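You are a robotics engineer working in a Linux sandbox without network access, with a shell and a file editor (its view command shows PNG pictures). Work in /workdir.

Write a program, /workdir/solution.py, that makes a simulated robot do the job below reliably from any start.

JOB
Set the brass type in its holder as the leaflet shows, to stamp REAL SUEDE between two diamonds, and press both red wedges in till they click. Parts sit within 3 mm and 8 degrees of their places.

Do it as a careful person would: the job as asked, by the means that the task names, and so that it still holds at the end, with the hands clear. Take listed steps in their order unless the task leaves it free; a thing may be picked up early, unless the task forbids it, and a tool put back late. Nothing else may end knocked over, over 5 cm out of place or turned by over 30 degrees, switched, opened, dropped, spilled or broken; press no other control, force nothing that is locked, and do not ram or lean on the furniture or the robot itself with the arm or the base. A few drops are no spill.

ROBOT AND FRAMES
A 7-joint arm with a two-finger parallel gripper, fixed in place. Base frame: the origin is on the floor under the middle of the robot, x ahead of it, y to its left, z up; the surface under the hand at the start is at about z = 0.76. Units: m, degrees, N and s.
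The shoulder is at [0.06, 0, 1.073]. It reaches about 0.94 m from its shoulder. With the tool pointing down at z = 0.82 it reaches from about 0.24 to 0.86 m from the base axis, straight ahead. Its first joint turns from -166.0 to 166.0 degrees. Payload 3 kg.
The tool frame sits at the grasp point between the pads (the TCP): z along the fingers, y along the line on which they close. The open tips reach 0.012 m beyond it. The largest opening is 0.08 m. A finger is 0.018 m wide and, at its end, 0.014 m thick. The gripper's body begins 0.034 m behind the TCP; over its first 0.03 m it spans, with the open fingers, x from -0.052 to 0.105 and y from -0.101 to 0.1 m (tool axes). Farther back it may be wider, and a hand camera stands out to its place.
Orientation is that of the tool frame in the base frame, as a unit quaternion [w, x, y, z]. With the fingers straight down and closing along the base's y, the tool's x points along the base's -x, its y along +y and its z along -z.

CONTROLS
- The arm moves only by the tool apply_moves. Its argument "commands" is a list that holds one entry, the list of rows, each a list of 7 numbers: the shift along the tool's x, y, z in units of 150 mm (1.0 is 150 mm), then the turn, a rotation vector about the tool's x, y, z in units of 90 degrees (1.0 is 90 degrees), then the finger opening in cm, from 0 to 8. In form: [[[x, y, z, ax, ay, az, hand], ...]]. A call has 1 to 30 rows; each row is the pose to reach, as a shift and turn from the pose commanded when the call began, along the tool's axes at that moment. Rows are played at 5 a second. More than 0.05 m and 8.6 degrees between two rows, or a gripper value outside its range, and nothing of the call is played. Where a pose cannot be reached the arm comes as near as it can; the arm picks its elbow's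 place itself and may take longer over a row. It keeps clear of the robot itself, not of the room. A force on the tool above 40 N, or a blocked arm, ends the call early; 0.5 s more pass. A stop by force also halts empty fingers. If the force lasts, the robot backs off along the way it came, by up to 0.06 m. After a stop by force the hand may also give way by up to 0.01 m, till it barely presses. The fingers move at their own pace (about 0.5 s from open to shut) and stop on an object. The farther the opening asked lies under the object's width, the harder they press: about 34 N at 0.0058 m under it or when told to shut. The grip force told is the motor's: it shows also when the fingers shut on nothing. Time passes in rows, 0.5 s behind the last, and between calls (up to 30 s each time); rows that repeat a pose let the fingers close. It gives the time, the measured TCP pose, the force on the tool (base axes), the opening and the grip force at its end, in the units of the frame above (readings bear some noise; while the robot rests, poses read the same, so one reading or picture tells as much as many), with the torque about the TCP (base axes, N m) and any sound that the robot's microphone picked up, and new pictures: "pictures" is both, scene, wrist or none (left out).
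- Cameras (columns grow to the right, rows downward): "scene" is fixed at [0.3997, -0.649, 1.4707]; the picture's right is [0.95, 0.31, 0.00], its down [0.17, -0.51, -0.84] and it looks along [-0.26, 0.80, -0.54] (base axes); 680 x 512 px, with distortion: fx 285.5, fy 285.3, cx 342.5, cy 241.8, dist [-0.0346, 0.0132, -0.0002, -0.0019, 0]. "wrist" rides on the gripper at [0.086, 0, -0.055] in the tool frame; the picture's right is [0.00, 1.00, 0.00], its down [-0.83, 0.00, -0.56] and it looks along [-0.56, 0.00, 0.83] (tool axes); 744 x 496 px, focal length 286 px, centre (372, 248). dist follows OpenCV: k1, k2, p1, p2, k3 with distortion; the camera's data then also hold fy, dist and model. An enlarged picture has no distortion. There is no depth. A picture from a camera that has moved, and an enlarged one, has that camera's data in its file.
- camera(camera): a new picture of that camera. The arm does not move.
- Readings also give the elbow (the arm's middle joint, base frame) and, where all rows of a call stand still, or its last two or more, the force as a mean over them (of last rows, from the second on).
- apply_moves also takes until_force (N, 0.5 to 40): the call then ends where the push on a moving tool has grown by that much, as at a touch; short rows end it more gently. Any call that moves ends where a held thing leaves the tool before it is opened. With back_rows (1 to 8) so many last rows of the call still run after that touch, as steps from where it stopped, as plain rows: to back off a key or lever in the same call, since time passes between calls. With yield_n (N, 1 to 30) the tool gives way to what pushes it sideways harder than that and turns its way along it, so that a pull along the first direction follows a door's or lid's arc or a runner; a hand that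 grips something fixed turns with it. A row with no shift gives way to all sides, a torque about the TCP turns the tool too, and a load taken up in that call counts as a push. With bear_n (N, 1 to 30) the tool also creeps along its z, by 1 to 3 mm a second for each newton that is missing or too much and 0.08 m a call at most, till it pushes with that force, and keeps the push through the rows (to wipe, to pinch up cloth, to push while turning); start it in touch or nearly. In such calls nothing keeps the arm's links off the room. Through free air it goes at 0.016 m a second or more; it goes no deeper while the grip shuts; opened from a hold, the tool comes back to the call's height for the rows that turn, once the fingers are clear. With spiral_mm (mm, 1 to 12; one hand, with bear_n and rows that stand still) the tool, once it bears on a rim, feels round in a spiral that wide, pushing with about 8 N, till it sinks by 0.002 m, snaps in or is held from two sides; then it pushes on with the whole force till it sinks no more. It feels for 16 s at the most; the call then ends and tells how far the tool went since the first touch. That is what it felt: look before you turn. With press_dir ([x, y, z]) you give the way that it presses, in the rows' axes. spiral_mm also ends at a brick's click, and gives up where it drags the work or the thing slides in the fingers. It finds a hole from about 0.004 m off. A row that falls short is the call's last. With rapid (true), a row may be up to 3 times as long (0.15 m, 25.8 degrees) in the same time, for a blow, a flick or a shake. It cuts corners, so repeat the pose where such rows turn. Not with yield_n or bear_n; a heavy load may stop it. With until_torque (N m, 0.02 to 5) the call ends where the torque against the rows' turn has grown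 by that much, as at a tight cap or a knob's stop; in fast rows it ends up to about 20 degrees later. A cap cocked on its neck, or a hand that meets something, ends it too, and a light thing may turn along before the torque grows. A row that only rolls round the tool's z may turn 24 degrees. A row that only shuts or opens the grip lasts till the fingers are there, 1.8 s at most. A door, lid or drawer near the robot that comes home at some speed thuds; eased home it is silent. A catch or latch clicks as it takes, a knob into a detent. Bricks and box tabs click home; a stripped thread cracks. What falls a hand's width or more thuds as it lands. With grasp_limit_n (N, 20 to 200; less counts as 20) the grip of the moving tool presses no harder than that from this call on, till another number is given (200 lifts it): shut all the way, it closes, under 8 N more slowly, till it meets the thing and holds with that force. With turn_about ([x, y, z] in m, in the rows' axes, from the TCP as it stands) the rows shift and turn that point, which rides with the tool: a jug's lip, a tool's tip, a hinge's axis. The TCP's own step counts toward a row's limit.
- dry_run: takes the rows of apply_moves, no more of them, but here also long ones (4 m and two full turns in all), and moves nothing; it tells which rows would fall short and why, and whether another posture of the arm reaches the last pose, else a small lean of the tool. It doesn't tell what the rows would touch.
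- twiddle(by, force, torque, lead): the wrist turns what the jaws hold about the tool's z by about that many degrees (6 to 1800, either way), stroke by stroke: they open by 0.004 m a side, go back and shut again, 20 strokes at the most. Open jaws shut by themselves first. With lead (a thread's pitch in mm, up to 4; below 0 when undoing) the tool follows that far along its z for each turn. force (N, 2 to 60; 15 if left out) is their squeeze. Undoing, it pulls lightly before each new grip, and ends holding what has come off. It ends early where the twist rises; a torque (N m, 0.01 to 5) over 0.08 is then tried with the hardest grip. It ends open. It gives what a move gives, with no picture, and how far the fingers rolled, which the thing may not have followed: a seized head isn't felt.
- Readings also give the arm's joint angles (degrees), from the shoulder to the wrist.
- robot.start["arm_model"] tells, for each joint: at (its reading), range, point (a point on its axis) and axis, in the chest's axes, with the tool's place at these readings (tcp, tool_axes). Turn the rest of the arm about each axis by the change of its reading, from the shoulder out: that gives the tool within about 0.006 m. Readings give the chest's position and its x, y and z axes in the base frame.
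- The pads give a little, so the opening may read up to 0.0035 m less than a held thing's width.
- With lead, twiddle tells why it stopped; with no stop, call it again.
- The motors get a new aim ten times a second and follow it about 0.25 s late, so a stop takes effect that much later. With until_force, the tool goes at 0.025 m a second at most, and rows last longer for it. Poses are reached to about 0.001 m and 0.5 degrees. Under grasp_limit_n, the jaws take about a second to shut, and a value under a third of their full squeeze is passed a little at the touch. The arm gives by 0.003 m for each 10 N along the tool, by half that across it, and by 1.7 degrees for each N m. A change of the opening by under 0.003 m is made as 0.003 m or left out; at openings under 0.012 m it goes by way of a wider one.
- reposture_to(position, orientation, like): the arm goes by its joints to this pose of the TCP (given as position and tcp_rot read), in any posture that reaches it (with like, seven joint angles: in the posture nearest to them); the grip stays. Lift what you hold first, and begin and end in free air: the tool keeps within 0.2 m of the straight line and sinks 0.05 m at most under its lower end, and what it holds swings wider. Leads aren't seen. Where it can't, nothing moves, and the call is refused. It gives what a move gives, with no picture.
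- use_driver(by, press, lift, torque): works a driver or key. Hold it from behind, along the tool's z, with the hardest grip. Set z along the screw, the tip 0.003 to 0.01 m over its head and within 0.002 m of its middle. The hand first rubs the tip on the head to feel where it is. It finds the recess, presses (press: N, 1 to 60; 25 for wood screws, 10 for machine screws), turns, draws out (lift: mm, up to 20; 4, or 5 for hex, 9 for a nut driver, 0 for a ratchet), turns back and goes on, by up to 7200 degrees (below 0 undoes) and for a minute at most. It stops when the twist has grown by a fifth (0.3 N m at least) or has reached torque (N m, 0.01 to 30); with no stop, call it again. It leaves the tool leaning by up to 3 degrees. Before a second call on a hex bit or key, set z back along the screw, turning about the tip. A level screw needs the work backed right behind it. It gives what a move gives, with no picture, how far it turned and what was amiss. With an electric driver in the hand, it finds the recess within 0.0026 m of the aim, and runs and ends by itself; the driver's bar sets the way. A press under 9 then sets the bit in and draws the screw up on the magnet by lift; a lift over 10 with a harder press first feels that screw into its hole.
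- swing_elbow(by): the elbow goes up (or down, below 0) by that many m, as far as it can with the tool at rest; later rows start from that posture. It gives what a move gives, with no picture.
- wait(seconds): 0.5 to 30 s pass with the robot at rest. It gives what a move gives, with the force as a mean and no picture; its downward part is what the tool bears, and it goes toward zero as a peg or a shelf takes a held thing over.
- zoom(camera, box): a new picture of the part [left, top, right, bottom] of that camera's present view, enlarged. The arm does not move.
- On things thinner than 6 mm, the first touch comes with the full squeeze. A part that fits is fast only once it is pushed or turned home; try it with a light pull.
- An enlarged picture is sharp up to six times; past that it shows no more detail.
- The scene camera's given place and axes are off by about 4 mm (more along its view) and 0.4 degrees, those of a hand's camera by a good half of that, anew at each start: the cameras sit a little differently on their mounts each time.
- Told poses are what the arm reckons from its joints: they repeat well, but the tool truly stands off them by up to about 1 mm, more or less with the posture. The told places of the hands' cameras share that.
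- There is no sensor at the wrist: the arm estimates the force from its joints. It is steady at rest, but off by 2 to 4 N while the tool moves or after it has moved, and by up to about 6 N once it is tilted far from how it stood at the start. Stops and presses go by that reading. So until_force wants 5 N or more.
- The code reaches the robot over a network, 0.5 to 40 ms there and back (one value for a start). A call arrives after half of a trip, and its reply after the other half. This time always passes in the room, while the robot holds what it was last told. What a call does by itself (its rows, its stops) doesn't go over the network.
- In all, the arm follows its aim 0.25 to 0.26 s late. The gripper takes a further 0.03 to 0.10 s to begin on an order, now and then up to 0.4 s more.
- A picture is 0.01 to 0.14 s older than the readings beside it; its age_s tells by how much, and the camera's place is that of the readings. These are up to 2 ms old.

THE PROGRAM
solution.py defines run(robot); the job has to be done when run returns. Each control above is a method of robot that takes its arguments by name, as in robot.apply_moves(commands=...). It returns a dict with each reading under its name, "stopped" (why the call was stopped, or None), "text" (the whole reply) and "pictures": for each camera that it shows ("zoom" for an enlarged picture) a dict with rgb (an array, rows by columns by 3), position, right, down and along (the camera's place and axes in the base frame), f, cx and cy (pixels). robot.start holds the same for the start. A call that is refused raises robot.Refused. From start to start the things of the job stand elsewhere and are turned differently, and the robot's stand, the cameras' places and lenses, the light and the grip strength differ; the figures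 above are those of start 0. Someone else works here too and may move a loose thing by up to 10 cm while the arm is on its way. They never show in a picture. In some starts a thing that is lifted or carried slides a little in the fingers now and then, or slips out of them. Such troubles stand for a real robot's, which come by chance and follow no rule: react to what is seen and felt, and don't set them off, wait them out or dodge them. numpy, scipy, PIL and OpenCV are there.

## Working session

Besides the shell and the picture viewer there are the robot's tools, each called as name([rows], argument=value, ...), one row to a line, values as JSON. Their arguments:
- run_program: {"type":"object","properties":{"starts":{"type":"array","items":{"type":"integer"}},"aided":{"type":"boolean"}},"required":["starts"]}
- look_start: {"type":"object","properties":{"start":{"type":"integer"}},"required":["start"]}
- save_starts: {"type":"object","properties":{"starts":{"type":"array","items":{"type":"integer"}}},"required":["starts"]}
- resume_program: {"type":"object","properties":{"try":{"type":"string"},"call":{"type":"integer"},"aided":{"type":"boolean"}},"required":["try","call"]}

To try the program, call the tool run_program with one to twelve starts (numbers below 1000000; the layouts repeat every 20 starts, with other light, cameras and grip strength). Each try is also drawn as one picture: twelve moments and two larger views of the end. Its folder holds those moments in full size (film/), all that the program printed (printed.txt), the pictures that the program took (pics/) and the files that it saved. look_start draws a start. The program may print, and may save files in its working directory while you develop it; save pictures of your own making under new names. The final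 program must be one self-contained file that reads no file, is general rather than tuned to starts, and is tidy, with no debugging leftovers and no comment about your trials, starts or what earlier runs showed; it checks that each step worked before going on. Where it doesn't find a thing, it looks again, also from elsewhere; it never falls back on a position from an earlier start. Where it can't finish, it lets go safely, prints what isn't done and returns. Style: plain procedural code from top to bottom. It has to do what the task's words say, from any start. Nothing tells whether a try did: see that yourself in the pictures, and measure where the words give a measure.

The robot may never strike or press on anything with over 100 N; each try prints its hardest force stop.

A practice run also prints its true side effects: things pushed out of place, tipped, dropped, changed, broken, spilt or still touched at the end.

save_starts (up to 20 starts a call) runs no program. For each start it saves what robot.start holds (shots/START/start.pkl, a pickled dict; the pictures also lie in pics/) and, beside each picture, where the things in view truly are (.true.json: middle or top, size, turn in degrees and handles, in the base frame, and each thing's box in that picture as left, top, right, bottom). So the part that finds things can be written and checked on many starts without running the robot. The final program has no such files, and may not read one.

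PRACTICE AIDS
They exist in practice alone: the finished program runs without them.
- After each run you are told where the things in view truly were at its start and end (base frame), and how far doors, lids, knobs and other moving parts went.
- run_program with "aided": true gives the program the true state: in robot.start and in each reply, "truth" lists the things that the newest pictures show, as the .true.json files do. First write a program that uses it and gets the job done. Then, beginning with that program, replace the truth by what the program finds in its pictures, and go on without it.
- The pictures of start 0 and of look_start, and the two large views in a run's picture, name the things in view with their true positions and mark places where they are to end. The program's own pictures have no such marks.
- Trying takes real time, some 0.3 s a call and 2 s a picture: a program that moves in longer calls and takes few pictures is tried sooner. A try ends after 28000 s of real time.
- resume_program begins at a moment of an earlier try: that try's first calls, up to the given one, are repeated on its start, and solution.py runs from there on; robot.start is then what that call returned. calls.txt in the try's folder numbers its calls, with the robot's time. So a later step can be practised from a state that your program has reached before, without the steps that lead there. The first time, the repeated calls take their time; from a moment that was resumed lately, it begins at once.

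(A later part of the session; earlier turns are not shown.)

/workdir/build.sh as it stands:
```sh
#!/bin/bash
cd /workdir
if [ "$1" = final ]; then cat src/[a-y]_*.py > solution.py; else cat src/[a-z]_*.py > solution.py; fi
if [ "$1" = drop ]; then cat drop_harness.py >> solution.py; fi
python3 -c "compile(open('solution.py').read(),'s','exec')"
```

```bash
cd /workdir && cat src/f_plan.py src/z_debug.py drop_harness.py
```

```text
# ---------------------------------------------------------------- room for the hand, routes and grips

GRIP_HEIGHT, CARRY_HEIGHT = 23.8, 68.0
DRAG = 32.0
TIPPINGS = (47, -34), (43, -34), (39, -34), (-33, 46), (-29, 46)


def boxes_around(job, pieces):
    """The corners and face planes of the furniture (the first four) and of the pieces."""
    boxes = ([placed(body, job["holder"]) for body in (HOLDER_BLOCK, HANDLE)]
             + [placed(body, job["board"]) for body in (BOARD, BENCH)] + [body_of(piece) for piece in pieces])
    return np.array([body["corners"] for body in boxes]), np.array([body["planes"] for body in boxes])


def gaps_to(body, pose, boxes):
    """The least distance from a body at a pose to each of the boxes."""
    corners, planes = boxes
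    from_body = (to_local(pose, corners) @ body["planes"][:, :3].T + body["planes"][:, 3]).min(1).max(1)
    from_boxes = (planes[..., :3] @ to_world(pose, body["corners"]).T + planes[..., 3:]).min(2).max(1)
    return np.maximum(from_body, from_boxes)


def wrist_balls(tool):
    """The middles of balls of 55 mm radius that make up the wrist and the forearm's end."""
    up = -tool[0][:, 2]
    knuckle = tool[1] + 210 * up
    span, out = np.linalg.norm(knuckle - SHOULDER), unit(knuckle - SHOULDER)
    along = np.clip((UPPER_ARM ** 2 - FOREARM ** 2 + span ** 2) / (2 * span), -UPPER_ARM, UPPER_ARM)
    elbow = SHOULDER + along * out + np.sqrt(UPPER_ARM ** 2 - along ** 2) * unit(Z - out[2] * out)
    side = unit(np.cross(up, elbow - knuckle))
    wrist = knuckle + 88 * np.cross(side, up)
    arm = unit(elbow - wrist)
    return np.array([knuckle + 25 * up, knuckle - 25 * up, knuckle - 65 * up, (knuckle + wrist) / 2 + 22 * side,
                     wrist + 30 * side, wrist - 25 * side, wrist - 75 * side,
                     wrist + 70 * arm - 50 * side, wrist + 140 * arm - 40 * side])


def distance_to_obstacles(job, points):
    cells = (to_local(job["board"], points) - ROOM_LOW) / CELL
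    inside = np.clip(cells, 0, np.array(job["distances"].shape) - 1)
    near = ndimage.map_coordinates(job["distances"], inside.T, order=1)
    return np.hypot(near, CELL * np.linalg.norm(cells - inside, axis=1))


def room(job, stop, opening, boxes):
    """How much room the hand has in a stance: 1 is just enough, 3 is plenty."""
    tool = pose_of(stop)
    needs = np.where(np.arange(len(boxes[0])) < 4, 0.5, 1.5)
    fingers, balls = finger_bodies(round(opening)), wrist_balls(tool)
    points = to_world(tool, np.vstack([HAND_POINTS] + [body["corners"] for body in fingers]))
    return min(3.0, distance_to_obstacles(job, points).min() / 8, (distance_to_obstacles(job, balls).min() - 55) / 6,
               (balls[:, 2].min() - 55 - job["board"][1][2]) / 40,
               min((gaps_to(body, tool, boxes) / needs).min() for body in fingers),
               min(gaps_to(body, tool, boxes).min() for body in HAND) / 2.5)


def suits_wrist(stop):
    """Whether the wrist is within its play and the hand does not lean far toward the shoulder."""
    outward = unit((stop[0] - SHOULDER) * [1, 1, 0])
    return (abs(stop[1] - heading(outward) - WRIST_MIDDLE) < WRIST_PLAY
            and tool_axes(stop[1], stop[2])[:, 2] @ outward < 0.3)


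def stance_of(pose):
    axes, position = pose
    return (position, yaw_near(heading(axes[:, 1]) - 90, position),
            float(np.degrees(np.arctan2(axes[2, 0], -axes[2, 2]))))


def at_height(stop, z):
    return np.r_[stop[0][:2], z], stop[1], stop[2]


def hover_over(job, stop):
    return at_height(stop, max(job["holder"][1][2] + CARRY_HEIGHT, stop[0][2] + 30))


def lane(job, start, end):
    """Two points by way of which a carried piece passes least over places where its fall would do harm."""
    holder = job["holder"]
    xs, ys = np.arange(-450, 451, 5.0), np.arange(-250, 251, 5.0)
    ground = plane_grid(holder, xs, ys, 15)
    x, y = np.meshgrid(xs, ys)
    harm = 1 + 12 * np.exp(-(x ** 2 + (y + 48) ** 2) / 28 ** 2) + 4 * (np.hypot(x, y - np.clip(y, -113, -30)) < 22)
    harm += (np.abs(x) < HOLDER_HALF[0]) * ((np.abs(y) < HOLDER_HALF[1] + 8) + 4 * (np.abs(y) < 12))
    harm += 6 * (distance_to_obstacles(job, ground.reshape(-1, 3)).reshape(x.shape) < 45)
    for piece in job["loose"]:
        apart = np.linalg.norm((ground - piece["pose"][1])[..., :2], axis=-1)
        harm += (4 if piece["name"] in ROW else 14) * np.exp(-(apart / 20) ** 2)
    nodes = np.array([to_local(holder, start)[:2], *product(range(-300, 301, 25), range(-116, 41, 17)),
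                      to_local(holder, end)[:2]])
    cells = np.rint((np.linspace(nodes[:, None], nodes, 40) - [xs[0], ys[0]]) / 5).astype(int)
    length = np.linalg.norm(nodes[:, None] - nodes, axis=-1)
    cost = length * harm[cells[..., 1].clip(0, len(ys) - 1), cells[..., 0].clip(0, len(xs) - 1)].mean(0)
    cost += 15 * (length > 0)
    best = np.unravel_index((cost[0, :, None] + cost + cost[:, -1]).argmin(), cost.shape)
    return to_world(holder, np.c_[nodes[list(best)], [0, 0]])


def route(job, stop):
    """Stances that lead to stop, over the pieces and clear of what stands around."""
    start = at_height(stance(job), max(job["aim"][1][2], job["holder"][1][2] + CARRY_HEIGHT))
    boxes, opening = boxes_around(job, pieces_but(job)), max(job["opening"], job["width"])
    enough = 0.95 * min(2, room(job, start, opening, boxes), room(job, stop, opening, boxes))
    hub = to_world(job["board"], [0, -30, 0])
    turnings = [(start[0], stop[0]), (start[0], start[0]), (stop[0], stop[0]), (hub, hub)]
    detours = [[(begin, *start[1:]), (finish, *stop[1:])] for begin, finish in turnings]
    if job["held"]:
        vias = lane(job, start[0], stop[0])
        legs = np.linalg.norm(np.diff([start[0], *vias, stop[0]], axis=0)[:, :2], axis=1) + 0.1
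        detours = [[(via, *(np.array(start[1:]) * (1 - part) + np.array(stop[1:]) * part))
                    for via, part in zip(vias, parts)] for parts in (legs.cumsum() / legs.sum(), (0, 1), (0, 0))
                   ] + detours
    best = -np.inf, None
    for lift, detour in product((0, 30, 80, 260), detours):
        top = max(start[0][2], stop[0][2], job["holder"][1][2] + CARRY_HEIGHT + lift)
        stops = [start, *(at_height(step, top) for step in (start, *detour, stop)), stop]
        stops = [b for a, b in zip([stance(job)] + stops, stops) if np.abs(np.r_[a] - np.r_[b]).max() > 0.3]
        least = min((room(job, step, opening, boxes) for a, b in zip([start] + stops, stops)
                     for step in between(a, b, 20)), default=enough)
        if least >= enough:
            return stops
        best = max(best, (least, stops), key=lambda entry: entry[0])
    if best[0] < 0.5:
        raise GiveUp("there is no clear way for the hand")
    return best[1]


def within_reach(job, stops):
    path = []
    for start, stop in zip([stance(job)] + stops, stops):
        path += between(start, stop, 60)[::-5][::-1]
    return "row" not in job["robot"].dry_run(commands=[rows_to(job, path[-30:])])["text"].partition("fall short")[2]


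def lowest_point(body, axes):
    return (body["corners"] @ axes[2]).min()


def feasible(job, piece, ways):
    """Those of the ways to take a piece that leave the hand room, each with its opening and full cost."""
    boxes, found = boxes_around(job, pieces_but(job, piece)), []
    for way in ways:
        stop, least = way["stop"], 1 if way["purpose"] in ("set", "tip") else 0.5
        openings = [(way["width"] + 10, 0), (way["width"] + 5, 0.7)] if "width" in way else [(0, 0)]
        for opening, penalty in openings if suits_wrist(stop) else ():
            space = room(job, stop, opening, boxes)
            if space >= least and room(job, hover_over(job, stop), opening, boxes) >= least:
                cost = way["cost"] + penalty + 3 / space + abs(stop[1] - job["yaw"]) / 300
                found.append({"pose": piece["pose"], **way, "cost": cost, "space": space, "piece": piece,
                              "opening": opening})
    return found


def on_holder(job, piece):
    return (np.abs(to_local(job["holder"], piece["pose"][1])[:2]) < HOLDER_HALF).all()


def flat_sides(piece):
    """For each pair of upright sides: which of the piece's axes is across them, and a way along them."""
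    axes = piece["pose"][0]
    return [(k, sign * np.cross(axes[:, k], Z)) for k in np.flatnonzero(np.abs(axes[2]) < 0.5) for sign in (1, -1)]


def foot_of(piece):
    axes, middle = piece["pose"]
    return middle[2] - np.abs(axes[2]) @ SIZES[piece["name"]] / 2


def useful_grips(job, piece, goal):
    """Grips with which to "set" a piece down as the goal has it, or to "tip" it toward standing.

    To set it, the pads stay behind the side that will meet its neighbour. To tip it, the hand leans
    over its head as it takes it, and the other way as it puts it down.
    """
    name, (axes, middle) = piece["name"], piece["pose"]
    size, ways = SIZES[name], []
    if axes[2, 2] > 0.9 and name == goal["name"]:
        boxes = boxes_around(job, [other for other in job["loose"] if other is not piece])
        for yaw in (0, 180):
            tool = tool_axes(yaw), np.array([size[0] / 2 - PAD_HALF - 0.9, 0, GRIP_HEIGHT - size[2] / 2])
            final = stance_of(compose(goal["pose"], tool))
            if suits_wrist(final) and room(job, final, size[1] + 6, boxes) >= 1:
                poses = [(axes @ turn(Z, twist), middle) for twist in ALIKE.get(name, (0,))]
                ways += [{"purpose": "set", "cost": 0.0, "stop": stance_of(compose(pose, tool)), "width": size[1],
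                          "pose": pose} for pose in poses]
    for k, headward in flat_sides(piece):
        if headward @ axes[:, 2] > 0.9 or axes[2, 2] < -0.9:
            place = np.r_[(middle + headward * (18 - np.abs(headward @ axes) @ size / 2))[:2], foot_of(piece) + 17.2]
            ways += [{"purpose": "tip", "cost": 3 + (81 - abs(first - last)) / 8, "width": size[k], "release": last,
                      "stop": (place, yaw_near(heading(headward * first), place), first)} for first, last in TIPPINGS]
    return feasible(job, piece, ways)


def moving_grips(job, piece, skews, shifts):
    """Grips with which to "move" a piece as it is, askew to its sides and off its middle by as much as given."""
    (axes, middle), foot, ways = piece["pose"], foot_of(piece), []
    rim = job["holder"][1][2] + HOLDER_TOP + 0.4 if on_holder(job, piece) else foot
    for (k, along), skew, shift, pitch in product(flat_sides(piece), skews, shifts, (0, 15, -15, 28, -28, 40)):
        yaw = yaw_near(heading(along) + skew, middle)
        slant = tool_axes(yaw, pitch)
        height = max(2 * middle[2] - foot - 10.5, foot + 2.2, rim) - lowest_point(finger_bodies(0)[0], slant)
        place = np.r_[(middle - 4 * slant[:, 2] + shift * turn(Z, yaw)[:, 0])[:2], height]
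        ways.append({"purpose": "move", "cost": abs(pitch) / 30 + abs(skew) / 12 + abs(shift) / 6 + 2 * (k == 2),
                     "width": np.abs(slant[:, 1] @ axes) @ SIZES[piece["name"]], "release": pitch,
                     "stop": (place, yaw, pitch)})
    return feasible(job, piece, ways)


def drags(job, piece):
    """Ways to "drag" a piece out of a tight spot, with the shut fingertips on its top."""
    (axes, middle), boxes = piece["pose"], boxes_around(job, pieces_but(job, piece))

    def openness(pull):
        gaps = [np.delete(gaps_to(BOXES[piece["name"]], (axes, middle + part * pull), boxes), [2, 3]).min()
                for part in (0.2, 0.5, 1)]
        return np.minimum(gaps, 25) @ [3, 1.5, 1] + min(distance_to_obstacles(job, (middle + pull)[None])[0], 60)

    pull = max((DRAG * turn(Z, angle)[:, 0] for angle in range(0, 360, 20)), key=openness)
    ways = []
    for yaw, pitch, ahead in product(range(0, 360, 30), (0, 20, -20), (0, 4, 8, 12)):
        slant = tool_axes(yaw, pitch)
        touch = np.r_[(middle + ahead * unit(pull))[:2], 2 * middle[2] - foot_of(piece) - 1]
        stop = stance_of((slant, touch - slant @ [-PAD_HALF * np.sign(pitch), 0, TIP]))
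        if suits_wrist(stop) and room(job, (stop[0] + pull, *stop[1:]), 0, boxes) >= 1:
            ways.append({"purpose": "drag", "cost": ahead / 2 + abs(pitch) / 15, "stop": stop, "pull": pull})
    return feasible(job, piece, ways)


def grips_in_turn(job, pieces, goal, stuck):
    """Lists of grips on the pieces, from the most useful to the last resort; only that, if they are stuck."""
    if not stuck:
        yield [grip for piece in pieces for grip in useful_grips(job, piece, goal)]
        for skews, shifts in (((0,), (0, -5, 5)), ((-40, -28, -14, 14, 28, 40), (0, -4, 4, -8, 8))):
            yield [grip for piece in pieces for grip in moving_grips(job, piece, skews, shifts)]
    yield [grip for piece in pieces for grip in drags(job, piece)]


def free_spots(job, boxes):
    """Places on the board that are well away from everything, the freest and nearest first."""
    board, chosen = job["board"], []
    spots = plane_grid(board, np.arange(-280, 281, 10.0), np.arange(-80, 81, 10.0)).reshape(-1, 3)
    free = np.array([np.delete(gaps_to(BOXES["type"], (board[0], spot + 11 * Z), boxes), [2, 3]).min()
                     for spot in spots])
    away = np.linalg.norm(spots - board[1], axis=1) + np.linalg.norm(spots - job["aim"][1], axis=1)
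    for k in np.argsort(away / 60 - np.minimum(free, 38)):
        if free[k] > 14 and all(np.linalg.norm(spots[k] - other) > 25 for other in chosen):
            chosen.append(spots[k])
    return chosen


def parkings(job, held, pitch, goal):
    """Stances that put the held piece down on the board, with the piece as it then rests.

    Those come first from which it can be set, or tipped further.
    """
    name = goal["name"] if held["name"] == "type" and goal["name"] in GLYPHS else held["name"]
    boxes, others = boxes_around(job, pieces_but(job)), []
    for spot in free_spots(job, boxes):
        handy = []
        for yaw in heading(job["board"][0][:, 0]) + np.arange(0, 360, 45):
            slant = tool_axes(yaw, pitch)
            axes = slant @ held["grip"][0]
            middle = spot - Z * lowest_point(SHAPES[name][0], axes)
            stop = stance_of((slant, middle - slant @ held["grip"][1]))
            space = room(job, stop, job["width"] + 9, boxes) if suits_wrist(stop) else 0
            if space >= 1:
                down = np.abs(axes[2]).argmax()
                level = Rotation.align_vectors([Z], [axes[:, down] * np.sign(axes[2, down])])[0].as_matrix()
                piece = {"name": name, "pose": (level @ axes, spot + Z * SIZES[name][down] / 2)}
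                then = [grip["cost"] for grip in useful_grips(job, piece, goal) if grip["space"] > 1.2]
                cost = min(then, default=0) + 3 / space + abs(stop[1] - job["yaw"]) / 300
                piece["name"] = held["name"]
                (handy if then or name != goal["name"] else others).append((cost, stop, piece))
        yield from (entry[1:] for entry in sorted(handy, key=lambda entry: entry[0]))
    yield from (entry[1:] for entry in others)


import pickle, time as _time, traceback
np.set_printoptions(precision=2, suppress=True, linewidth=220)
_LOG = open('log.txt', 'w', buffering=1); _J = {}; _depth = [0]; _views = []
def _log(*a):
    j = _J.get('job'); t = j['reading']['time'] if j and 'reading' in j else 0
    print('%6.1f %s' % (t, '  ' * _depth[0]), *a, file=_LOG)
def _loc(p):
    j = _J['job']; return to_local(j['holder'], p).round(1) if 'holder' in j else p
def _pc(p):
    if not p: return p
    a = _J['job']['holder'][0].T @ p['pose'][0]
    return '%s%s %s %.2f' % (p['name'], _loc(p['pose'][1]), 'y%.0f' % heading(a[:, 0]) if a[2, 2] > .9 else 'up%s' % a[:, 2].round(1), p.get('score', 0))
def _st(s): return '%s y%.0f p%.0f' % (_loc(s[0]), s[1], s[2])
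def _wrap(name, after=None, before=None, nest=False):
    f = globals()[name]
    def g(*a, **k):
        if a and isinstance(a[0], dict) and 'robot' in a[0]: _J['job'] = a[0]
        if before: _log(name, before(*a, **k))
        _depth[0] += nest; t = _time.process_time()
        try: r = f(*a, **k)
        finally: _depth[0] -= nest
        if after:
            m = after(r, *a, **k); t = _time.process_time() - t
            if m is not None: _log(name, '->', m, '(%.0fs)' % t if t > 3 and not nest else '')
        return r
    globals()[name] = g
_fit = fit; _last = {}
def fit(*a, **k):
    r = _fit(*a, **k); _last['share'] = r[1]; _last['pose'] = r[0]; return r
def _keep(r, job, *a, **k):
    _views.append(dict(r, image=None, time=job['reading']['time'], state={k: (list(v) if isinstance(v, list) else dict(v) if k == 'held' and v else v) for k, v in job.items() if k in ('holder', 'board', 'loose', 'set', 'held', 'width', 'wood', 'leaflet', 'mount')}))
_wrap('look', _keep)
_wrap('note_reading', lambda r, j, rd, *a: ('%s | %s | F%s w%.1f %s' % (rd['stopped'] and rd['stopped'].replace('the force on the tool changed by as much as was asked','TOUCH').split(';')[0], rd.get('heard'), rd['contact_force'], j['width'], _loc(j['tool'][1]))) if rd['stopped'] or rd.get('heard') else None)
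_wrap('calibrate', lambda r, j: _H0.append(j['holder']) or '%.2f %s %s %.2f' % (r, j['mount'], j['holder'][1], heading(j['holder'][0][:, 0])))
_wrap('scan_room', lambda r, j: [_loc(b['corners'][:3]).tolist() for b in j['leaflet']])
_wrap('survey', lambda r, j, **k: 'v%d n=%d ' % (len(_views), len(j['loose'])) + '; '.join(map(_pc, j['loose'])))
_wrap('set_piece', None, lambda j, i: '==== %d %s' % (i, ROW[i]), True)
_wrap('inspect', lambda r, j, p: 'v%d %s' % (len(_views) - 2, _pc(r)))
_wrap('pick', lambda r, j, g: '%s %s %s cost %.1f open %.0f w%.1f' % (r, g['purpose'], _st(g['stop']), g['cost'], g['opening'], j['width']))
_wrap('within_reach', lambda r, j, s: None if r else 'no ' + _st(s[-1]))
_wrap('route', lambda r, j, s: None if len(r) < 2 else ' > '.join(map(_st, r)))
_wrap('drag', lambda r, j, g: '%s pull %s' % (_st(g['stop']), j['holder'][0].T @ g['pull']))
_wrap('restore', None, lambda j, h: _pc(h))
_wrap('check_grip', lambda r, j: 'v%d %s %.2f %s pitch %.1f' % (len(_views) - 1, r is not None, _last['share'], j['held']['grip'][1], (np.degrees(np.arctan2(j['held']['grip'][0][0, 2], -j['held']['grip'][0][2, 2])))))
_H0 = []
def _rh(r, j, v):
    return '%s %.2f %s %.2f' % (r, _last['share'], to_local(_H0[0], j['holder'][1]), heading(j['holder'][0][:, 0]))
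_wrap('refit_holder', _rh)
_wrap('let_go', None, lambda j, o: '%s F%s' % (_st(stance_of(j['tool'])), j['reading']['contact_force']))
_wrap('park', lambda r, j, *a: '%s %s' % (r, _pc(j['loose'][-1])))
_wrap('insert', lambda r, *a: r if not r else None)
_wrap('sits_in_place', lambda r, j, i, *a, **k: None if k and r else 'v%d %s %.2f %s' % (len(_views) - 1, r is not None, _last['share'], to_local(j['holder'], _last['pose'][1]) - SLOTS[i]))
_wrap('check_row', lambda r, j: '%s %s' % (r, np.array([p[1][0] - s[0] for p, s in zip(j['set'], SLOTS)]).round(1)))
_wrap('press_wedge', lambda r, *a: r)
_wrap('note_new_pieces', lambda r, j, v, w, *a: _pc(j['loose'][-1]) if r and j['aim'][1][2] < 1000 else None)
_run = run
def run(robot):
    try: _run(robot)
    finally:
        j = _J['job']; _log('end', len(j['set']))
        pickle.dump((_views, j.get('distances', np.zeros(1)).astype(np.float16)), open('views.pkl', 'wb'))


# test harness: lets go of each piece once, in flight, over an awkward place
_rng = np.random.default_rng(); _dropped = set(); _insert = insert
def insert(job, index):
    if index in _dropped or index == 0: return _insert(job, index)
    _dropped.add(index); kind = KINDS[(index + _K0) % len(KINDS)]; u = _rng.uniform; sg = _rng.choice([-1, 1]); yaw = job['yaw']
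    if kind == 'corner': p = [sg * u(5, 25), u(-60, -35)]
    elif kind == 'wall': p = [u(-110, 110), sg * u(25, 40)]
    elif kind == 'channel': p = [u(-80, SLOTS[index][0]), u(-2, 2)]; yaw = stance_of(compose(compose(job['holder'], (STANDING, SLOTS[index])), inverse(job['held']['grip'])))[1] + u(-6, 6)
    elif kind == 'holder': p = [u(-90, 90), u(-14, 14)]
    else:
        c = [q for q in job['loose'] if (q['name'] not in ROW) == (kind == 'spare') and _loc(q['pose'][1])[1] < 0] or job['loose']
        p = _loc(c[_rng.integers(len(c))]['pose'][1])[:2] + u(-9, 9, 2)
    at = to_world(job['holder'], [*p, 68]); at[:2] -= (tool_axes(yaw) @ job['held']['grip'][1])[:2]
    _log('FORCED', kind, np.round(p))
    if travel(job, (at, yaw_near(yaw, at), 0.0)):
        job['opening'] = 30; go(job, at + 14 * turn(Z, u(0, 360))[:, 0], pace=u(3, 14)); set_fingers(job, 0, 5)
    job['width'] = 0
    return False
KINDS = ['corner', 'channel', 'wall', 'holder', 'spare', 'channel', 'piece']; _K0 = _rng.integers(7)
```

```bash
cd /workdir && cat src/g_job.py; cat odd.py f.sh
```

```text
# ---------------------------------------------------------------- handling the pieces

SQUEEZE, TOUCH, HARDEST_PRESS = 20, 9, 38
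WEDGE_PROUD = 2.0


def reach(job, stop, **options):
    """Goes to a stance, and once more if the tool came to rest off it."""
    for _ in range(3):
        if not follow(job, [stop], **options):
            return False
        if np.linalg.norm(job["aim"][1] - stop[0]) < 0.1:
            break
    return True


def travel(job, stop):
    stops = route(job, stop)
    arrived = not stops or follow(job, stops, pace=20 if job["held"] else 35)
    return arrived and (np.linalg.norm(job["aim"][1] - stop[0]) < 0.4 or reach(job, stop))


def rise(job):
    follow(job, [at_height(stance(job), max(job["aim"][1][2], job["holder"][1][2] + CARRY_HEIGHT))], pace=10)


def survey(job, thorough=False):
    """Makes the list of loose pieces anew, from high over the bench; if thorough, from more sides."""
    job["loose"] = []
    board = job["board"]
    stations = [(-250, -150, 0), (0, -150, 0), (250, -150, 0)]
    if to_local(board, job["aim"][1])[0] > 0:
        stations.reverse()
    if thorough:
        stations += [(330, -40, 0), (110, -20, 0), (-110, -20, 0), (-330, -40, 0), (-120, 60, -90), (120, 60, 90)]
    for x, y, swing in stations:
        yaw = heading(board[0][:, 1]) + swing
        place = to_world(board, [x, y, SURVEY_HEIGHT]) + CAMERA[1][0] * turn(Z, yaw)[:, 0]
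        if not travel(job, (place, yaw_near(yaw, place), 0.0)):
            continue
        half = 260 if thorough else 150
        region = to_world(board, [(x + dx, y, 0) for dx in (-half, half) for y in (-150, 170)])

        def wanted(spot):
            local = to_local(board, spot)
            return abs(local[0] - x) < half and abs(local[1]) < BOARD_HALF[1] + half - 60

        note_new_pieces(job, look(job, region), wanted)


def inspect(job, piece):
    """Looks at a piece and its surroundings from near by. Returns it as it is now, or None if it is gone."""
    view = look(job, piece["pose"][1][None], 23)
    fresh = identify(job, view, project(view, piece["pose"][1]), pieces_but(job, piece))
    job["loose"] = [other for other in job["loose"] if other is not piece]
    if not fresh or fresh["score"] < PLAUSIBLE:
        return None
    job["loose"].append(fresh)
    if np.linalg.norm(fresh["pose"][1] - piece["pose"][1]) > 8:
        return dict(fresh)
    note_new_pieces(job, look(job), lambda spot: np.linalg.norm(spot - fresh["pose"][1]) < 50)
    return fresh


def ready_for(job, grip):
    """Whether the hand is over this grip and has seen the piece from there."""
    offset = np.r_[hover_over(job, grip["stop"])] - np.r_[stance(job)]
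    return grip["piece"] is job["inspected"] and np.abs(offset).max() < 10


def best_grip(job, goal, stuck):
    """The cheapest grip on what is in the way on the holder, else on what is, or may be, the goal's piece."""
    name, loose = goal["name"], job["loose"]
    in_the_way = sorted((piece for piece in loose if on_holder(job, piece)),
                        key=lambda piece: to_local(job["holder"], piece["pose"][1])[0])
    brass = [piece for piece in loose if piece["name"] in ("type", "spacer") and name != "wedge"]
    groups = [[piece] for piece in in_the_way] + [
        [piece for piece in loose if piece["name"] == name],
        [piece for piece in brass if piece["name"] == "type" and name in GLYPHS or piece.get("score", 2) < CERTAIN]]
    for group in groups:
        for grips in grips_in_turn(job, group, goal, stuck):
            for grip in sorted(grips, key=lambda grip: grip["cost"] - 1.2 * ready_for(job, grip))[:25]:
                if within_reach(job, [hover_over(job, grip["stop"]), grip["stop"]]):
                    return grip
    return None


def approach(job, goal, stuck):
    """Brings the hand over a piece, with a grip that rests on a look taken from there."""
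    job["inspected"], searches = None, 0
    for attempt in range(16):
        grip = best_grip(job, goal, stuck)
        if grip is None:
            searches += 1
            if searches > 3:
                break
            survey(job, thorough=searches > 1)
            continue
        job["opening"] = grip["opening"]
        if ready_for(job, grip):
            return grip
        seen_thrice = attempt - searches > 2 and grip["piece"] is job["inspected"]
        job["inspected"] = None
        if travel(job, hover_over(job, grip["stop"])):
            if seen_thrice:
                return grip
            job["inspected"] = inspect(job, grip["piece"])
            if job["inspected"] is None:
                survey(job)
    raise GiveUp("no %s was found that the hand can take" % goal["name"])


def drag(job, grip):
    """Sets the shut fingertips on a piece and draws it along to where there is more room."""
    stop = grip["stop"]
    set_fingers(job, 0, 6)
    reach(job, hover_over(job, stop))
    if follow(job, [at_height(stop, stop[0][2] + 12)], pace=6, until_force=TOUCH):
        follow(job, [at_height(stop, stop[0][2] - 5)], pace=1, loaded=True, until_force=TOUCH - 2)
    go(job, job["aim"][1] + grip["pull"] - 2 * Z, pace=3, loaded=True, until_force=2 * TOUCH)
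    rise(job)


def still_held(job):
    return job["width"] > 8 and "left" not in (job["reading"]["stopped"] or "")


def pick(job, grip):
    """Takes the piece and lifts it. Tells whether it is in the hand."""
    stop, piece = grip["stop"], grip["piece"]
    reach(job, hover_over(job, stop))
    if not (reach(job, at_height(stop, stop[0][2] + 14), pace=10, until_force=TOUCH)
            and reach(job, stop, pace=4, until_force=TOUCH)):
        rise(job)
        return False
    in_hand = compose(inverse(job["tool"]), grip["pose"])
    in_hand[1][1] = 0
    set_fingers(job, 0, 8, loaded=True, grasp_limit_n=SQUEEZE)
    if abs(job["width"] + 0.6 - grip["width"]) > 2.5 and (grip["purpose"] == "set" or job["width"] < 8):
        set_fingers(job, grip["opening"], 4)
        rise(job)
        return False
    job["loose"] = [other for other in job["loose"] if other is not piece]
    job["held"] = {"name": piece["name"], "grip": in_hand, "from": stop}
    rise(job)
    return still_held(job)


def held_piece(job, tool=None):
    return {"name": job["held"]["name"], "pose": compose(tool or job["tool"], job["held"]["grip"])}


def check_grip(job):
    """Measures how the piece sits between the fingers. Returns the picture, or None if that fails."""
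    held = job["held"]
    view = look(job, held_piece(job)["pose"][1][None], 23)
    tool, screens = tool_in(view), screens_in(job, view)
    axes, middle = held["grip"]
    across = axes[:, np.abs(axes[1]).argmax()]
    squared = Rotation.align_vectors([Y * np.sign(across[1])], [across])[0]
    guesses = [(squared.as_matrix() @ axes, middle)]
    if squared.magnitude() > np.radians(4):
        guesses += [(turn(squared.as_rotvec(degrees=True), part) @ axes, middle) for part in (0, 0.25, 0.5, 0.75)]
    best = 0.0, None
    for twist, guess in product((0, 12, -12, 24, -24, 36, -36), guesses):
        start = compose(tool, compose((turn(Y, twist), 7 * (Z - turn(Y, twist) @ Z)), guess))
        pose, share, _ = fit([view], SHAPES[held["name"]], start, (3, 0.4, 3, 1, 6, 1),
                             lattice((6, 15), (0.8, 2), (6, 15), 0, (6, 3), 0), screens, tool[0])
        best = max(best, (share, pose), key=lambda entry: entry[0])
        if share > 0.62:
            break
    if best[0] < 0.4:
        return None
    held["grip"] = compose(inverse(tool), best[1])
    return view


def let_go(job, opening):
    """Takes the load off the tool, opens the fingers and lifts the hand."""
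    if job["reading"]["stopped"]:
        go(job, job["aim"][1] + 1.5 * Z, pace=1)
    job["held"] = None
    set_fingers(job, opening, 5)
    rise(job)


def lower(job, stop):
    """Brings the held piece down, slowly at the end, and no farther than its first firm touch."""
    return (follow(job, [at_height(stop, stop[0][2] + 6)], pace=5, until_force=TOUCH)
            and follow(job, [stop], pace=1.5, loaded=True, until_force=TOUCH))


def put_down(job, stop, piece):
    """Lowers the held piece onto the board under this stance and lets go. Tells whether it got there."""
    axes, middle = held_piece(job, pose_of(stop))["pose"]
    drop = middle[2] + lowest_point(SHAPES[piece["name"]][0], axes) - job["board"][1][2]
    lower(job, at_height(stop, stop[0][2] - min(drop, 1.0)))
    if not still_held(job):
        return False
    let_go(job, job["width"] + 9)
    job["loose"].append(piece)
    return True


def put_back(job):
    """Returns the held piece to where it was taken from."""
    stop = job["held"]["from"]
    if travel(job, hover_over(job, stop)):
        lower(job, stop)
    let_go(job, job["width"] + 6)


def take_stock(job):
    """After a mishap: empties the hand and looks where everything is now."""
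    if job["held"] and still_held(job):
        put_back(job)
    job["held"], job["opening"], job["mishap"] = None, 30, True
    rise(job)
    survey(job)


def park(job, pitch, goal):
    """Puts the held piece down on a free part of the board. Tells whether it got there."""
    for _ in range(5):
        stop, piece = next(((stop, piece) for stop, piece in parkings(job, job["held"], pitch, goal)
                            if within_reach(job, [hover_over(job, stop), stop])), (None, None))
        if stop is None:
            raise GiveUp("there is no room on the board to put a piece down")
        if not travel(job, hover_over(job, stop)) or not still_held(job):
            return False
        check_grip(job)
        spot = piece["pose"][1]
        if not note_new_pieces(job, look(job), lambda seen: np.linalg.norm(seen - spot) < 50, [held_piece(job)]):
            break
    return put_down(job, stop, piece)


def fetch(job, goal):
    """Gets the goal's piece upright into the hand, first freeing it or standing it up if need be."""
    misses = 0
    for _ in range(24):
        grip = approach(job, goal, stuck=misses == 3)
        if grip["purpose"] == "drag":
            drag(job, grip)
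            take_stock(job)
            misses = 0
        elif not pick(job, grip):
            misses += 1
            if job["held"]:
                take_stock(job)
        elif grip["purpose"] == "set":
            return
        elif park(job, grip["release"], goal):
            misses = 0
        else:
            take_stock(job)
    raise GiveUp("the %s could not be taken upright" % goal["name"])


# ---------------------------------------------------------------- setting the row

def refit_holder(job, views):
    """Measures anew from near by where the channel runs. Tells whether it is still about where it was."""
    pieces = pieces_but(job) + ([held_piece(job)] if job["held"] else [])
    screens = screens_in(job, views[0]) + [body_of(piece) for piece in pieces]
    pose, share, _ = fit(views, HOLDER, job["holder"], (0, 1.5, 0.15, 0, 0, 0.5),
                         lattice(0, (3, 8), 0, 0, 0, (1, 3)), screens, job["holder"][0])
    if share > 0.35:
        job["holder"] = pose
    return share > 0.35


def insert(job, index):
    """Lowers the held piece into the channel a little off its neighbour and slides it up. Tells whether it is in."""
    name, held = ROW[index], job["held"]
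    gap, rest = (0.0, WEDGE_PROUD) if name == "wedge" else (2.0, 0.3)

    def stance_for(aside, above):
        piece = compose(job["holder"], (np.eye(3), SLOTS[index] - aside * X + above * Z))
        return stance_of(compose(piece, inverse(held["grip"])))

    for _ in range(4):
        if not travel(job, stance_for(gap, 30)) or not still_held(job):
            return False
        before = held["grip"]
        view = check_grip(job)
        if not refit_holder(job, [look(job)] + ([view] if view else [])):
            put_back(job)
            get_bearings(job)
            return False
        pad = to_local(held["grip"], [(x, 0, z) for x in (-PAD_HALF, PAD_HALF) for z in (-5, TIP)])
        overhang = max(pad[:, 0].max() - SIZES[name][0] / 2, 0)
        if view is None or overhang > 1.2 or abs(stance_for(0, 0)[2]) > 8:
            return False
        if np.linalg.norm(held["grip"][1] - before[1]) > 3 or np.trace(held["grip"][0] @ before[0].T) < 2.995:
            continue
        if (reach(job, stance_for(gap, 26), pace=4)
                and follow(job, [stance_for(gap, 14)], pace=4, loaded=True, until_force=TOUCH)
                and follow(job, [stance_for(gap, rest)], pace=1.5, loaded=True, until_force=TOUCH)
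                or still_held(job) and to_local(job["holder"], held_piece(job)["pose"][1])[2] < SLOTS[index][2] + 3):
            if gap:
                follow(job, [at_height(stance_for(0, rest), max(job["aim"][1][2], stance_for(0, rest)[0][2]))],
                       pace=0.6, loaded=True)
            let_go(job, SIZES[name][1] + 6)
            return True
        rise(job)
        gap *= 1.5
    return False


def sits_in_place(job, index, view, proud=0.0, leeway=1.8):
    """The pose in the holder of the piece at this place of the row, if it sits well there; else None."""
    name, holder = ROW[index], job["holder"]
    neighbours = [piece for k, piece in enumerate(pieces_but(job)) if k != index or index >= len(job["set"])]
    screens = furniture(job) + screens_in(job, view) + [body_of(piece) for piece in neighbours]
    pose, share, _ = fit([view], SHAPES[name], compose(holder, (np.eye(3), SLOTS[index] + proud * Z)),
                         (2, 0.5, 0.1, 0, 0, 1), lattice((3.5, 12), (0.6, 2), 0, 0, 0, 0), screens, holder[0], 4)
    local = compose(inverse(holder), pose)
    if name in GLYPHS:
        match, read, turned = read_face(view, pose, 0.6, ALIKE.get(name, (0, 180))[:2 - (name in ALIKE)], 0.2)
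        share *= match > 0.7 and read == name and turned[0][:, 0] @ pose[0][:, 0] > 0
    if share < 0.4 or abs(local[1][0] - SLOTS[index][0]) > leeway:
        return None
    return local[0], np.r_[local[1][:2], SLOTS[index][2]]


def check_row(job):
    """Reads the row from above. Returns the first place whose piece does not sit well, or None."""
    holder = job["holder"]
    place = to_world(holder, [0, -35, 140])
    travel(job, (place, yaw_near(heading(holder[0][:, 1]), place), 0.0))
    view = look(job, holder_corners(holder), 5)
    pose, share, _ = fit([view], HOLDER, holder, (2, 2, 0.1, 0, 0, 0.5), lattice((3, 6), (3, 6), 0, 0, 0, (1, 2)),
                         screens_in(job, view) + [body_of(piece) for piece in pieces_but(job)], holder[0])
    if share < 0.35:
        get_bearings(job)
        return check_row(job)
    job["holder"] = pose
    for index in range(len(job["set"])):
        if index % 5 == 0:
            view = look(job, to_world(pose, np.array(SLOTS[index:index + 5]) + 10 * Z), 12)
        seat = sits_in_place(job, index, view, leeway=2.6)
        if seat is None:
            return index
        job["set"][index] = seat
    return None


def press_wedge(job, index):
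    """Pushes the wedge down with the shut fingertips, a little at a time. Tells whether it clicked."""
    top = SLOTS[index] + [3 * np.sign(SLOTS[index][0]), 0, SIZES["wedge"][2] / 2 + WEDGE_PROUD + TIP]
    stop = to_world(job["holder"], top), job["yaw"], 0.0
    set_fingers(job, 0, 6)
    reach(job, at_height(stop, stop[0][2] + 12), pace=8)
    reach(job, at_height(stop, stop[0][2] + 2), pace=3)
    idle, clicked = job["reading"]["contact_force"][2], False
    for depth in np.arange(2, 26, 2.0):
        moved = follow(job, [at_height(stop, stop[0][2] - depth)], pace=1.5, loaded=True)
        clicked = bool(job["reading"].get("heard"))
        if clicked or not moved or job["reading"]["contact_force"][2] - idle > HARDEST_PRESS - 5:
            break
    follow(job, [at_height(stop, stop[0][2] + 8)], pace=4)
    rise(job)
    return clicked


def set_piece(job, index):
    """Gets the right piece into this place of the row, and presses it home if it is a wedge."""
    wedge = ROW[index] == "wedge"
    for _ in range(12):
        goal = {"name": ROW[index], "pose": compose(job["holder"], (STANDING, SLOTS[index]))}
        fetch(job, goal)
        if insert(job, index):
            view = look(job, goal["pose"][1][None] + 8 * Z, 24)
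            seat = sits_in_place(job, index, view, WEDGE_PROUD * wedge)
            if seat and (not wedge or press_wedge(job, index) or press_wedge(job, index)):
                job["set"].append(seat)
                return
        elif job["held"] and still_held(job) and park(job, 0.0, goal):
            continue
        take_stock(job)
    raise GiveUp("the %s would not go into its place" % ROW[index])


def restore(job, home):
    """Stands a spare letter on its old place again, if a falling piece has upset it."""
    for _ in range(5):
        for piece in job["loose"]:
            axes, shift = compose(inverse(home["pose"]), piece["pose"])
            if piece["name"] == home["name"] and np.linalg.norm(shift) < 35 and (
                    abs(axes[0, 0]) if home["name"] == "O" else axes[0, 0]) > np.cos(np.radians(20)):
                return
        fetch(job, home)
        stop = stance_of(compose(home["pose"], inverse(job["held"]["grip"])))
        if travel(job, hover_over(job, stop)) and still_held(job):
            put_down(job, stop, home)
        take_stock(job)
    raise GiveUp("the spare %s could not be stood on its place again" % home["name"])


def get_bearings(job):
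    job["opening"] = 80
    find_holder(job)
    calibrate(job)
    find_board(job)
    scan_room(job)
    survey(job)


def withdraw(job):
    """Sets down whatever is in the hand, right under it if there is no way back, and lifts the hand clear."""
    if job["held"] and still_held(job):
        try:
            put_back(job)
        except GiveUp:
            lower(job, at_height(stance(job), BENCH_LEVEL + GRIP_HEIGHT))
            let_go(job, job["width"] + 6)
    go(job, at_height(stance(job), max(job["aim"][1][2], BENCH_LEVEL + 100))[0])


def run(robot):
    job = {"robot": robot, "aim": (np.eye(3), np.zeros(3)), "yaw": 0.0, "pitch": 0.0, "opening": 80,
           "mount": np.zeros(6), "lens": make_view(robot.start["pictures"]["wrist"]),
           "set": [], "loose": [], "held": None, "mishap": False}
    note_reading(job, robot.start)
    try:
        get_bearings(job)
        spares = [piece for piece in job["loose"] if piece["name"] in GLYPHS and piece["name"] not in ROW]
        for _ in range(3):
            while len(job["set"]) < len(ROW) - 1:
                set_piece(job, len(job["set"]))
            fault = check_row(job)
            if not fault:
                break
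            del job["set"][fault:]
            survey(job)
        else:
            raise GiveUp("the row would not stay in place")
        set_piece(job, len(ROW) - 1)
        if job["mishap"]:
            survey(job)
            for home in spares:
                restore(job, home)
        fault = check_row(job)
        if fault is None:
            print("Done: the row is set and both wedges have clicked.")
        else:
            print("Not done: piece %d from the right (%s) does not sit well." % (fault + 1, ROW[fault]))
    except (GiveUp, robot.Refused) as trouble:
        print("Not done: %s. Still to set: %s." % (trouble, ", ".join(ROW[len(job["set"]):]) or "nothing"))
        withdraw(job)
import sys,re,glob
for d in sorted(sum([glob.glob(f'/workdir/runs/{a}*') for a in sys.argv[1:]],[])):
    L=open(d+'/log.txt').read().split('\n'); print('##',d.split('/')[-1],L[-2].strip())
    blocks=re.split(r'(?m)^.*set_piece ==== ',open(d+'/log.txt').read()); seq=[]
    m=re.search(r'n=(\d+)',blocks[0]); 
    if not m or m.group(1)!='18': print('   survey',m and m.group(1))
    for b in blocks[1:]:
        head=b.split('\n')[0]; s=''
        for l in b.split('\n')[1:]:
            w=l.split()
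            if len(w)<2: continue
            k=w[1]; odd=False
            if k=='pick': s+=w[4][0] if w[3]=='True' else 'X'; odd=w[3]!='True'
            elif k=='inspect': s+='.'; odd='None' in l
            elif k=='check_grip':
                odd=w[4]!='True'
            elif k=='note_reading': odd='None | snap' not in l
            elif k=='sits_in_place':
                v=re.findall(r'-?\d+\.\d*',l.split('[')[1]); odd=w[4]!='True' or abs(float(v[0]))>1.5 or float(w[5])<.55
            elif k=='check_row':
                v=[abs(float(x)) for x in re.findall(r'-?\d+\.\d*',l.split('[')[1])]; odd=w[3]!='None' or max(v)>1.3
            elif k=='refit_holder':
                v=[abs(float(x)) for x in re.findall(r'-?\d+\.\d*',l.split('[')[1].split(']')[0])]; odd=w[3]!='True' or max(v)>1.5
            elif k in('park','press_wedge'): odd=w[3]!='True'
            elif k=='within_reach': s+='r'
            elif k in('let_go','route','end'): pass
            else: odd=True
            if odd: print('   [%s]'%head,re.sub(' +',' ',l)[:170])
        seq.append(re.sub('r{3,}','R',s))
    print('   ',' '.join(seq))
f () 
{ 
    awk -v a="==== $2 " -v b="==== $(($2+1)) " '$0~a{p=1} $0~b{p=0} p' runs/$1/log.txt | sed 's/  */ /g' | cut -c1-${3:-130}
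}
```

```bash
cd /workdir && ./build.sh dev && echo ok
```

```text
ok
```

run_program(starts=[51,52,54])

```text
start 51: the program ran to its end; ended at 552 s after 488 calls; force stops 0; side effects: none; picture: runs/019_start51/film.png
truly, at the start (base frame, m): diamond type middle [0.244, 0.708, 0.781], turned -45.0 degrees; letter r type middle [0.431, 0.334, 0.781], turned -45.0 degrees; letter e type middle [0.165, 0.615, 0.781], turned -53.0 degrees; letter a type middle [0.136, 0.722, 0.781], turned -45.0 degrees; letter l type middle [0.274, 0.677, 0.781], turned -45.0 degrees; blank spacer middle [0.537, 0.493, 0.766], turned 40.0 degrees; letter s type middle [0.477, 0.381, 0.781], turned -45.0 degrees; letter u type middle [0.197, 0.661, 0.781], turned -45.0 degrees; letter e type middle [0.167, 0.692, 0.781], turned -45.0 degrees; letter d type middle [0.4, 0.365, 0.781], turned -45.0 degrees; letter e type middle [0.508, 0.418, 0.781], turned -98.0 degrees; diamond type middle [0.494, 0.458, 0.781], turned -45.0 degrees; red locking wedge middle [0.228, 0.631, 0.779], turned -45.0 degrees; red locking wedge middle [0.561, 0.32, 0.777], turned -17.0 degrees; letter b type middle [0.181, 0.584, 0.781], turned -45.0 degrees; type board middle [0.337, 0.521, 0.764], turned -45.0 degrees
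truly, at the end (base frame, m): diamond type middle [0.315, 0.594, 0.795], turned -45.0 degrees; letter r type middle [0.401, 0.507, 0.795], turned -45.0 degrees; letter e type middle [0.323, 0.585, 0.795], turned -45.0 degrees; letter a type middle [0.383, 0.525, 0.795], turned -45.0 degrees; letter l type middle [0.375, 0.534, 0.795], turned -45.0 degrees; blank spacer middle [0.367, 0.542, 0.792], turned -45.0 degrees; letter s type middle [0.358, 0.55, 0.795], turned -45.0 degrees; letter u type middle [0.349, 0.559, 0.795], turned -45.0 degrees; letter e type middle [0.34, 0.568, 0.795], turned -45.0 degrees; letter d type middle [0.332, 0.577, 0.795], turned -45.0 degrees; letter e type middle [0.392, 0.516, 0.795], turned -45.0 degrees; diamond type middle [0.41, 0.499, 0.795], turned -45.0 degrees; red locking wedge middle [0.42, 0.489, 0.793], turned -134.0 degrees; red locking wedge middle [0.305, 0.603, 0.793], turned 135.0 degrees; type holder middle [0.333, 0.517, 0.781], turned -45.0 degrees; type board middle [0.337, 0.521, 0.764], turned -45.0 degrees
Done: the row is set and both wedges have clicked.

start 52: the program ran to its end; ended at 1052 s after 1717 calls; force stops 0; side effects: none; picture: runs/019_start52/film.png
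truly, at the start (base frame, m): diamond type middle [0.279, 0.531, 0.781], turned -45.0 degrees; letter r type middle [0.466, 0.158, 0.781], turned -45.0 degrees; letter e type middle [0.186, 0.438, 0.781], turned -45.0 degrees; letter a type middle [0.153, 0.557, 0.781], turned -78.0 degrees; letter l type middle [0.31, 0.501, 0.781], turned -45.0 degrees; blank spacer middle [0.546, 0.221, 0.778], turned 26.0 degrees; letter s type middle [0.513, 0.204, 0.781], turned -45.0 degrees; letter u type middle [0.233, 0.484, 0.781], turned -45.0 degrees; letter e type middle [0.22, 0.511, 0.781], turned 87.0 degrees; letter d type middle [0.436, 0.188, 0.781], turned -45.0 degrees; letter e type middle [0.559, 0.251, 0.781], turned -45.0 degrees; diamond type middle [0.529, 0.281, 0.781], turned -45.0 degrees; red locking wedge middle [0.263, 0.454, 0.779], turned -45.0 degrees; red locking wedge middle [0.573, 0.144, 0.779], turned -45.0 degrees; type holder middle [0.368, 0.34, 0.781], turned -45.0 degrees; type board middle [0.373, 0.344, 0.764], turned -45.0 degrees
truly, at the end (base frame, m): diamond type middle [0.35, 0.417, 0.795], turned 135.0 degrees; letter r type middle [0.437, 0.33, 0.795], turned -45.0 degrees; letter e type middle [0.359, 0.408, 0.795], turned -45.0 degrees; letter a type middle [0.419, 0.347, 0.795], turned -45.0 degrees; letter l type middle [0.411, 0.356, 0.795], turned -45.0 degrees; blank spacer middle [0.402, 0.365, 0.792], turned -45.0 degrees; letter s type middle [0.394, 0.374, 0.795], turned -45.0 degrees; letter u type middle [0.385, 0.382, 0.795], turned -45.0 degrees; letter e type middle [0.428, 0.339, 0.795], turned -45.0 degrees; letter d type middle [0.367, 0.399, 0.795], turned -45.0 degrees; letter e type middle [0.376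, 0.391, 0.795], turned -45.0 degrees; diamond type middle [0.445, 0.322, 0.795], turned -45.0 degrees; red locking wedge middle [0.455, 0.312, 0.793], turned -135.0 degrees; red locking wedge middle [0.293, 0.352, 0.779], turned 0.0 degrees; letter b type middle [0.216, 0.407, 0.781], turned -45.0 degrees; type board middle [0.373, 0.344, 0.764], turned -45.0 degrees
Not done: the wedge could not be taken upright. Still to set: wedge.

start 54: the program ran to its end; ended at 519 s after 441 calls; force stops 0; side effects: none; picture: runs/019_start54/film.png
truly, at the start (base frame, m): diamond type middle [0.222, 0.634, 0.781], turned 91.0 degrees; letter r type middle [0.431, 0.264, 0.781], turned -45.0 degrees; letter e type middle [0.15, 0.544, 0.781], turned -45.0 degrees; letter a type middle [0.136, 0.651, 0.781], turned -45.0 degrees; letter l type middle [0.274, 0.607, 0.781], turned -45.0 degrees; blank spacer middle [0.636, 0.315, 0.769], turned 175.0 degrees; letter s type middle [0.477, 0.311, 0.781], turned -45.0 degrees; letter u type middle [0.197, 0.591, 0.781], turned -45.0 degrees; letter e type middle [0.167, 0.621, 0.781], turned -45.0 degrees; letter d type middle [0.4, 0.294, 0.781], turned -45.0 degrees; letter e type middle [0.524, 0.357, 0.781], turned -45.0 degrees; diamond type middle [0.493, 0.388, 0.781], turned -45.0 degrees; red locking wedge middle [0.227, 0.56, 0.779], turned -45.0 degrees; red locking wedge middle [0.538, 0.25, 0.779], turned -45.0 degrees; letter b type middle [0.181, 0.513, 0.781], turned -45.0 degrees; type board middle [0.337, 0.451, 0.764], turned -45.0 degrees
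truly, at the end (base frame, m): diamond type middle [0.315, 0.522, 0.795], turned -45.0 degrees; letter r type middle [0.401, 0.437, 0.795], turned -45.0 degrees; letter e type middle [0.341, 0.497, 0.795], turned -45.0 degrees; letter a type middle [0.384, 0.454, 0.795], turned -45.0 degrees; letter l type middle [0.375, 0.463, 0.795], turned -45.0 degrees; blank spacer middle [0.366, 0.472, 0.792], turned -45.0 degrees; letter s type middle [0.357, 0.48, 0.795], turned -45.0 degrees; letter u type middle [0.349, 0.488, 0.795], turned -45.0 degrees; letter e type middle [0.392, 0.446, 0.795], turned -45.0 degrees; letter d type middle [0.332, 0.506, 0.795], turned -45.0 degrees; letter e type middle [0.323, 0.514, 0.795], turned -45.0 degrees; diamond type middle [0.409, 0.429, 0.795], turned 135.0 degrees; red locking wedge middle [0.419, 0.418, 0.793], turned -135.0 degrees; red locking wedge middle [0.305, 0.533, 0.793], turned 135.0 degrees; type holder middle [0.333, 0.446, 0.781], turned -45.0 degrees; type board middle [0.337, 0.451, 0.764], turned -45.0 degrees
Done: the row is set and both wedges have clicked.
```

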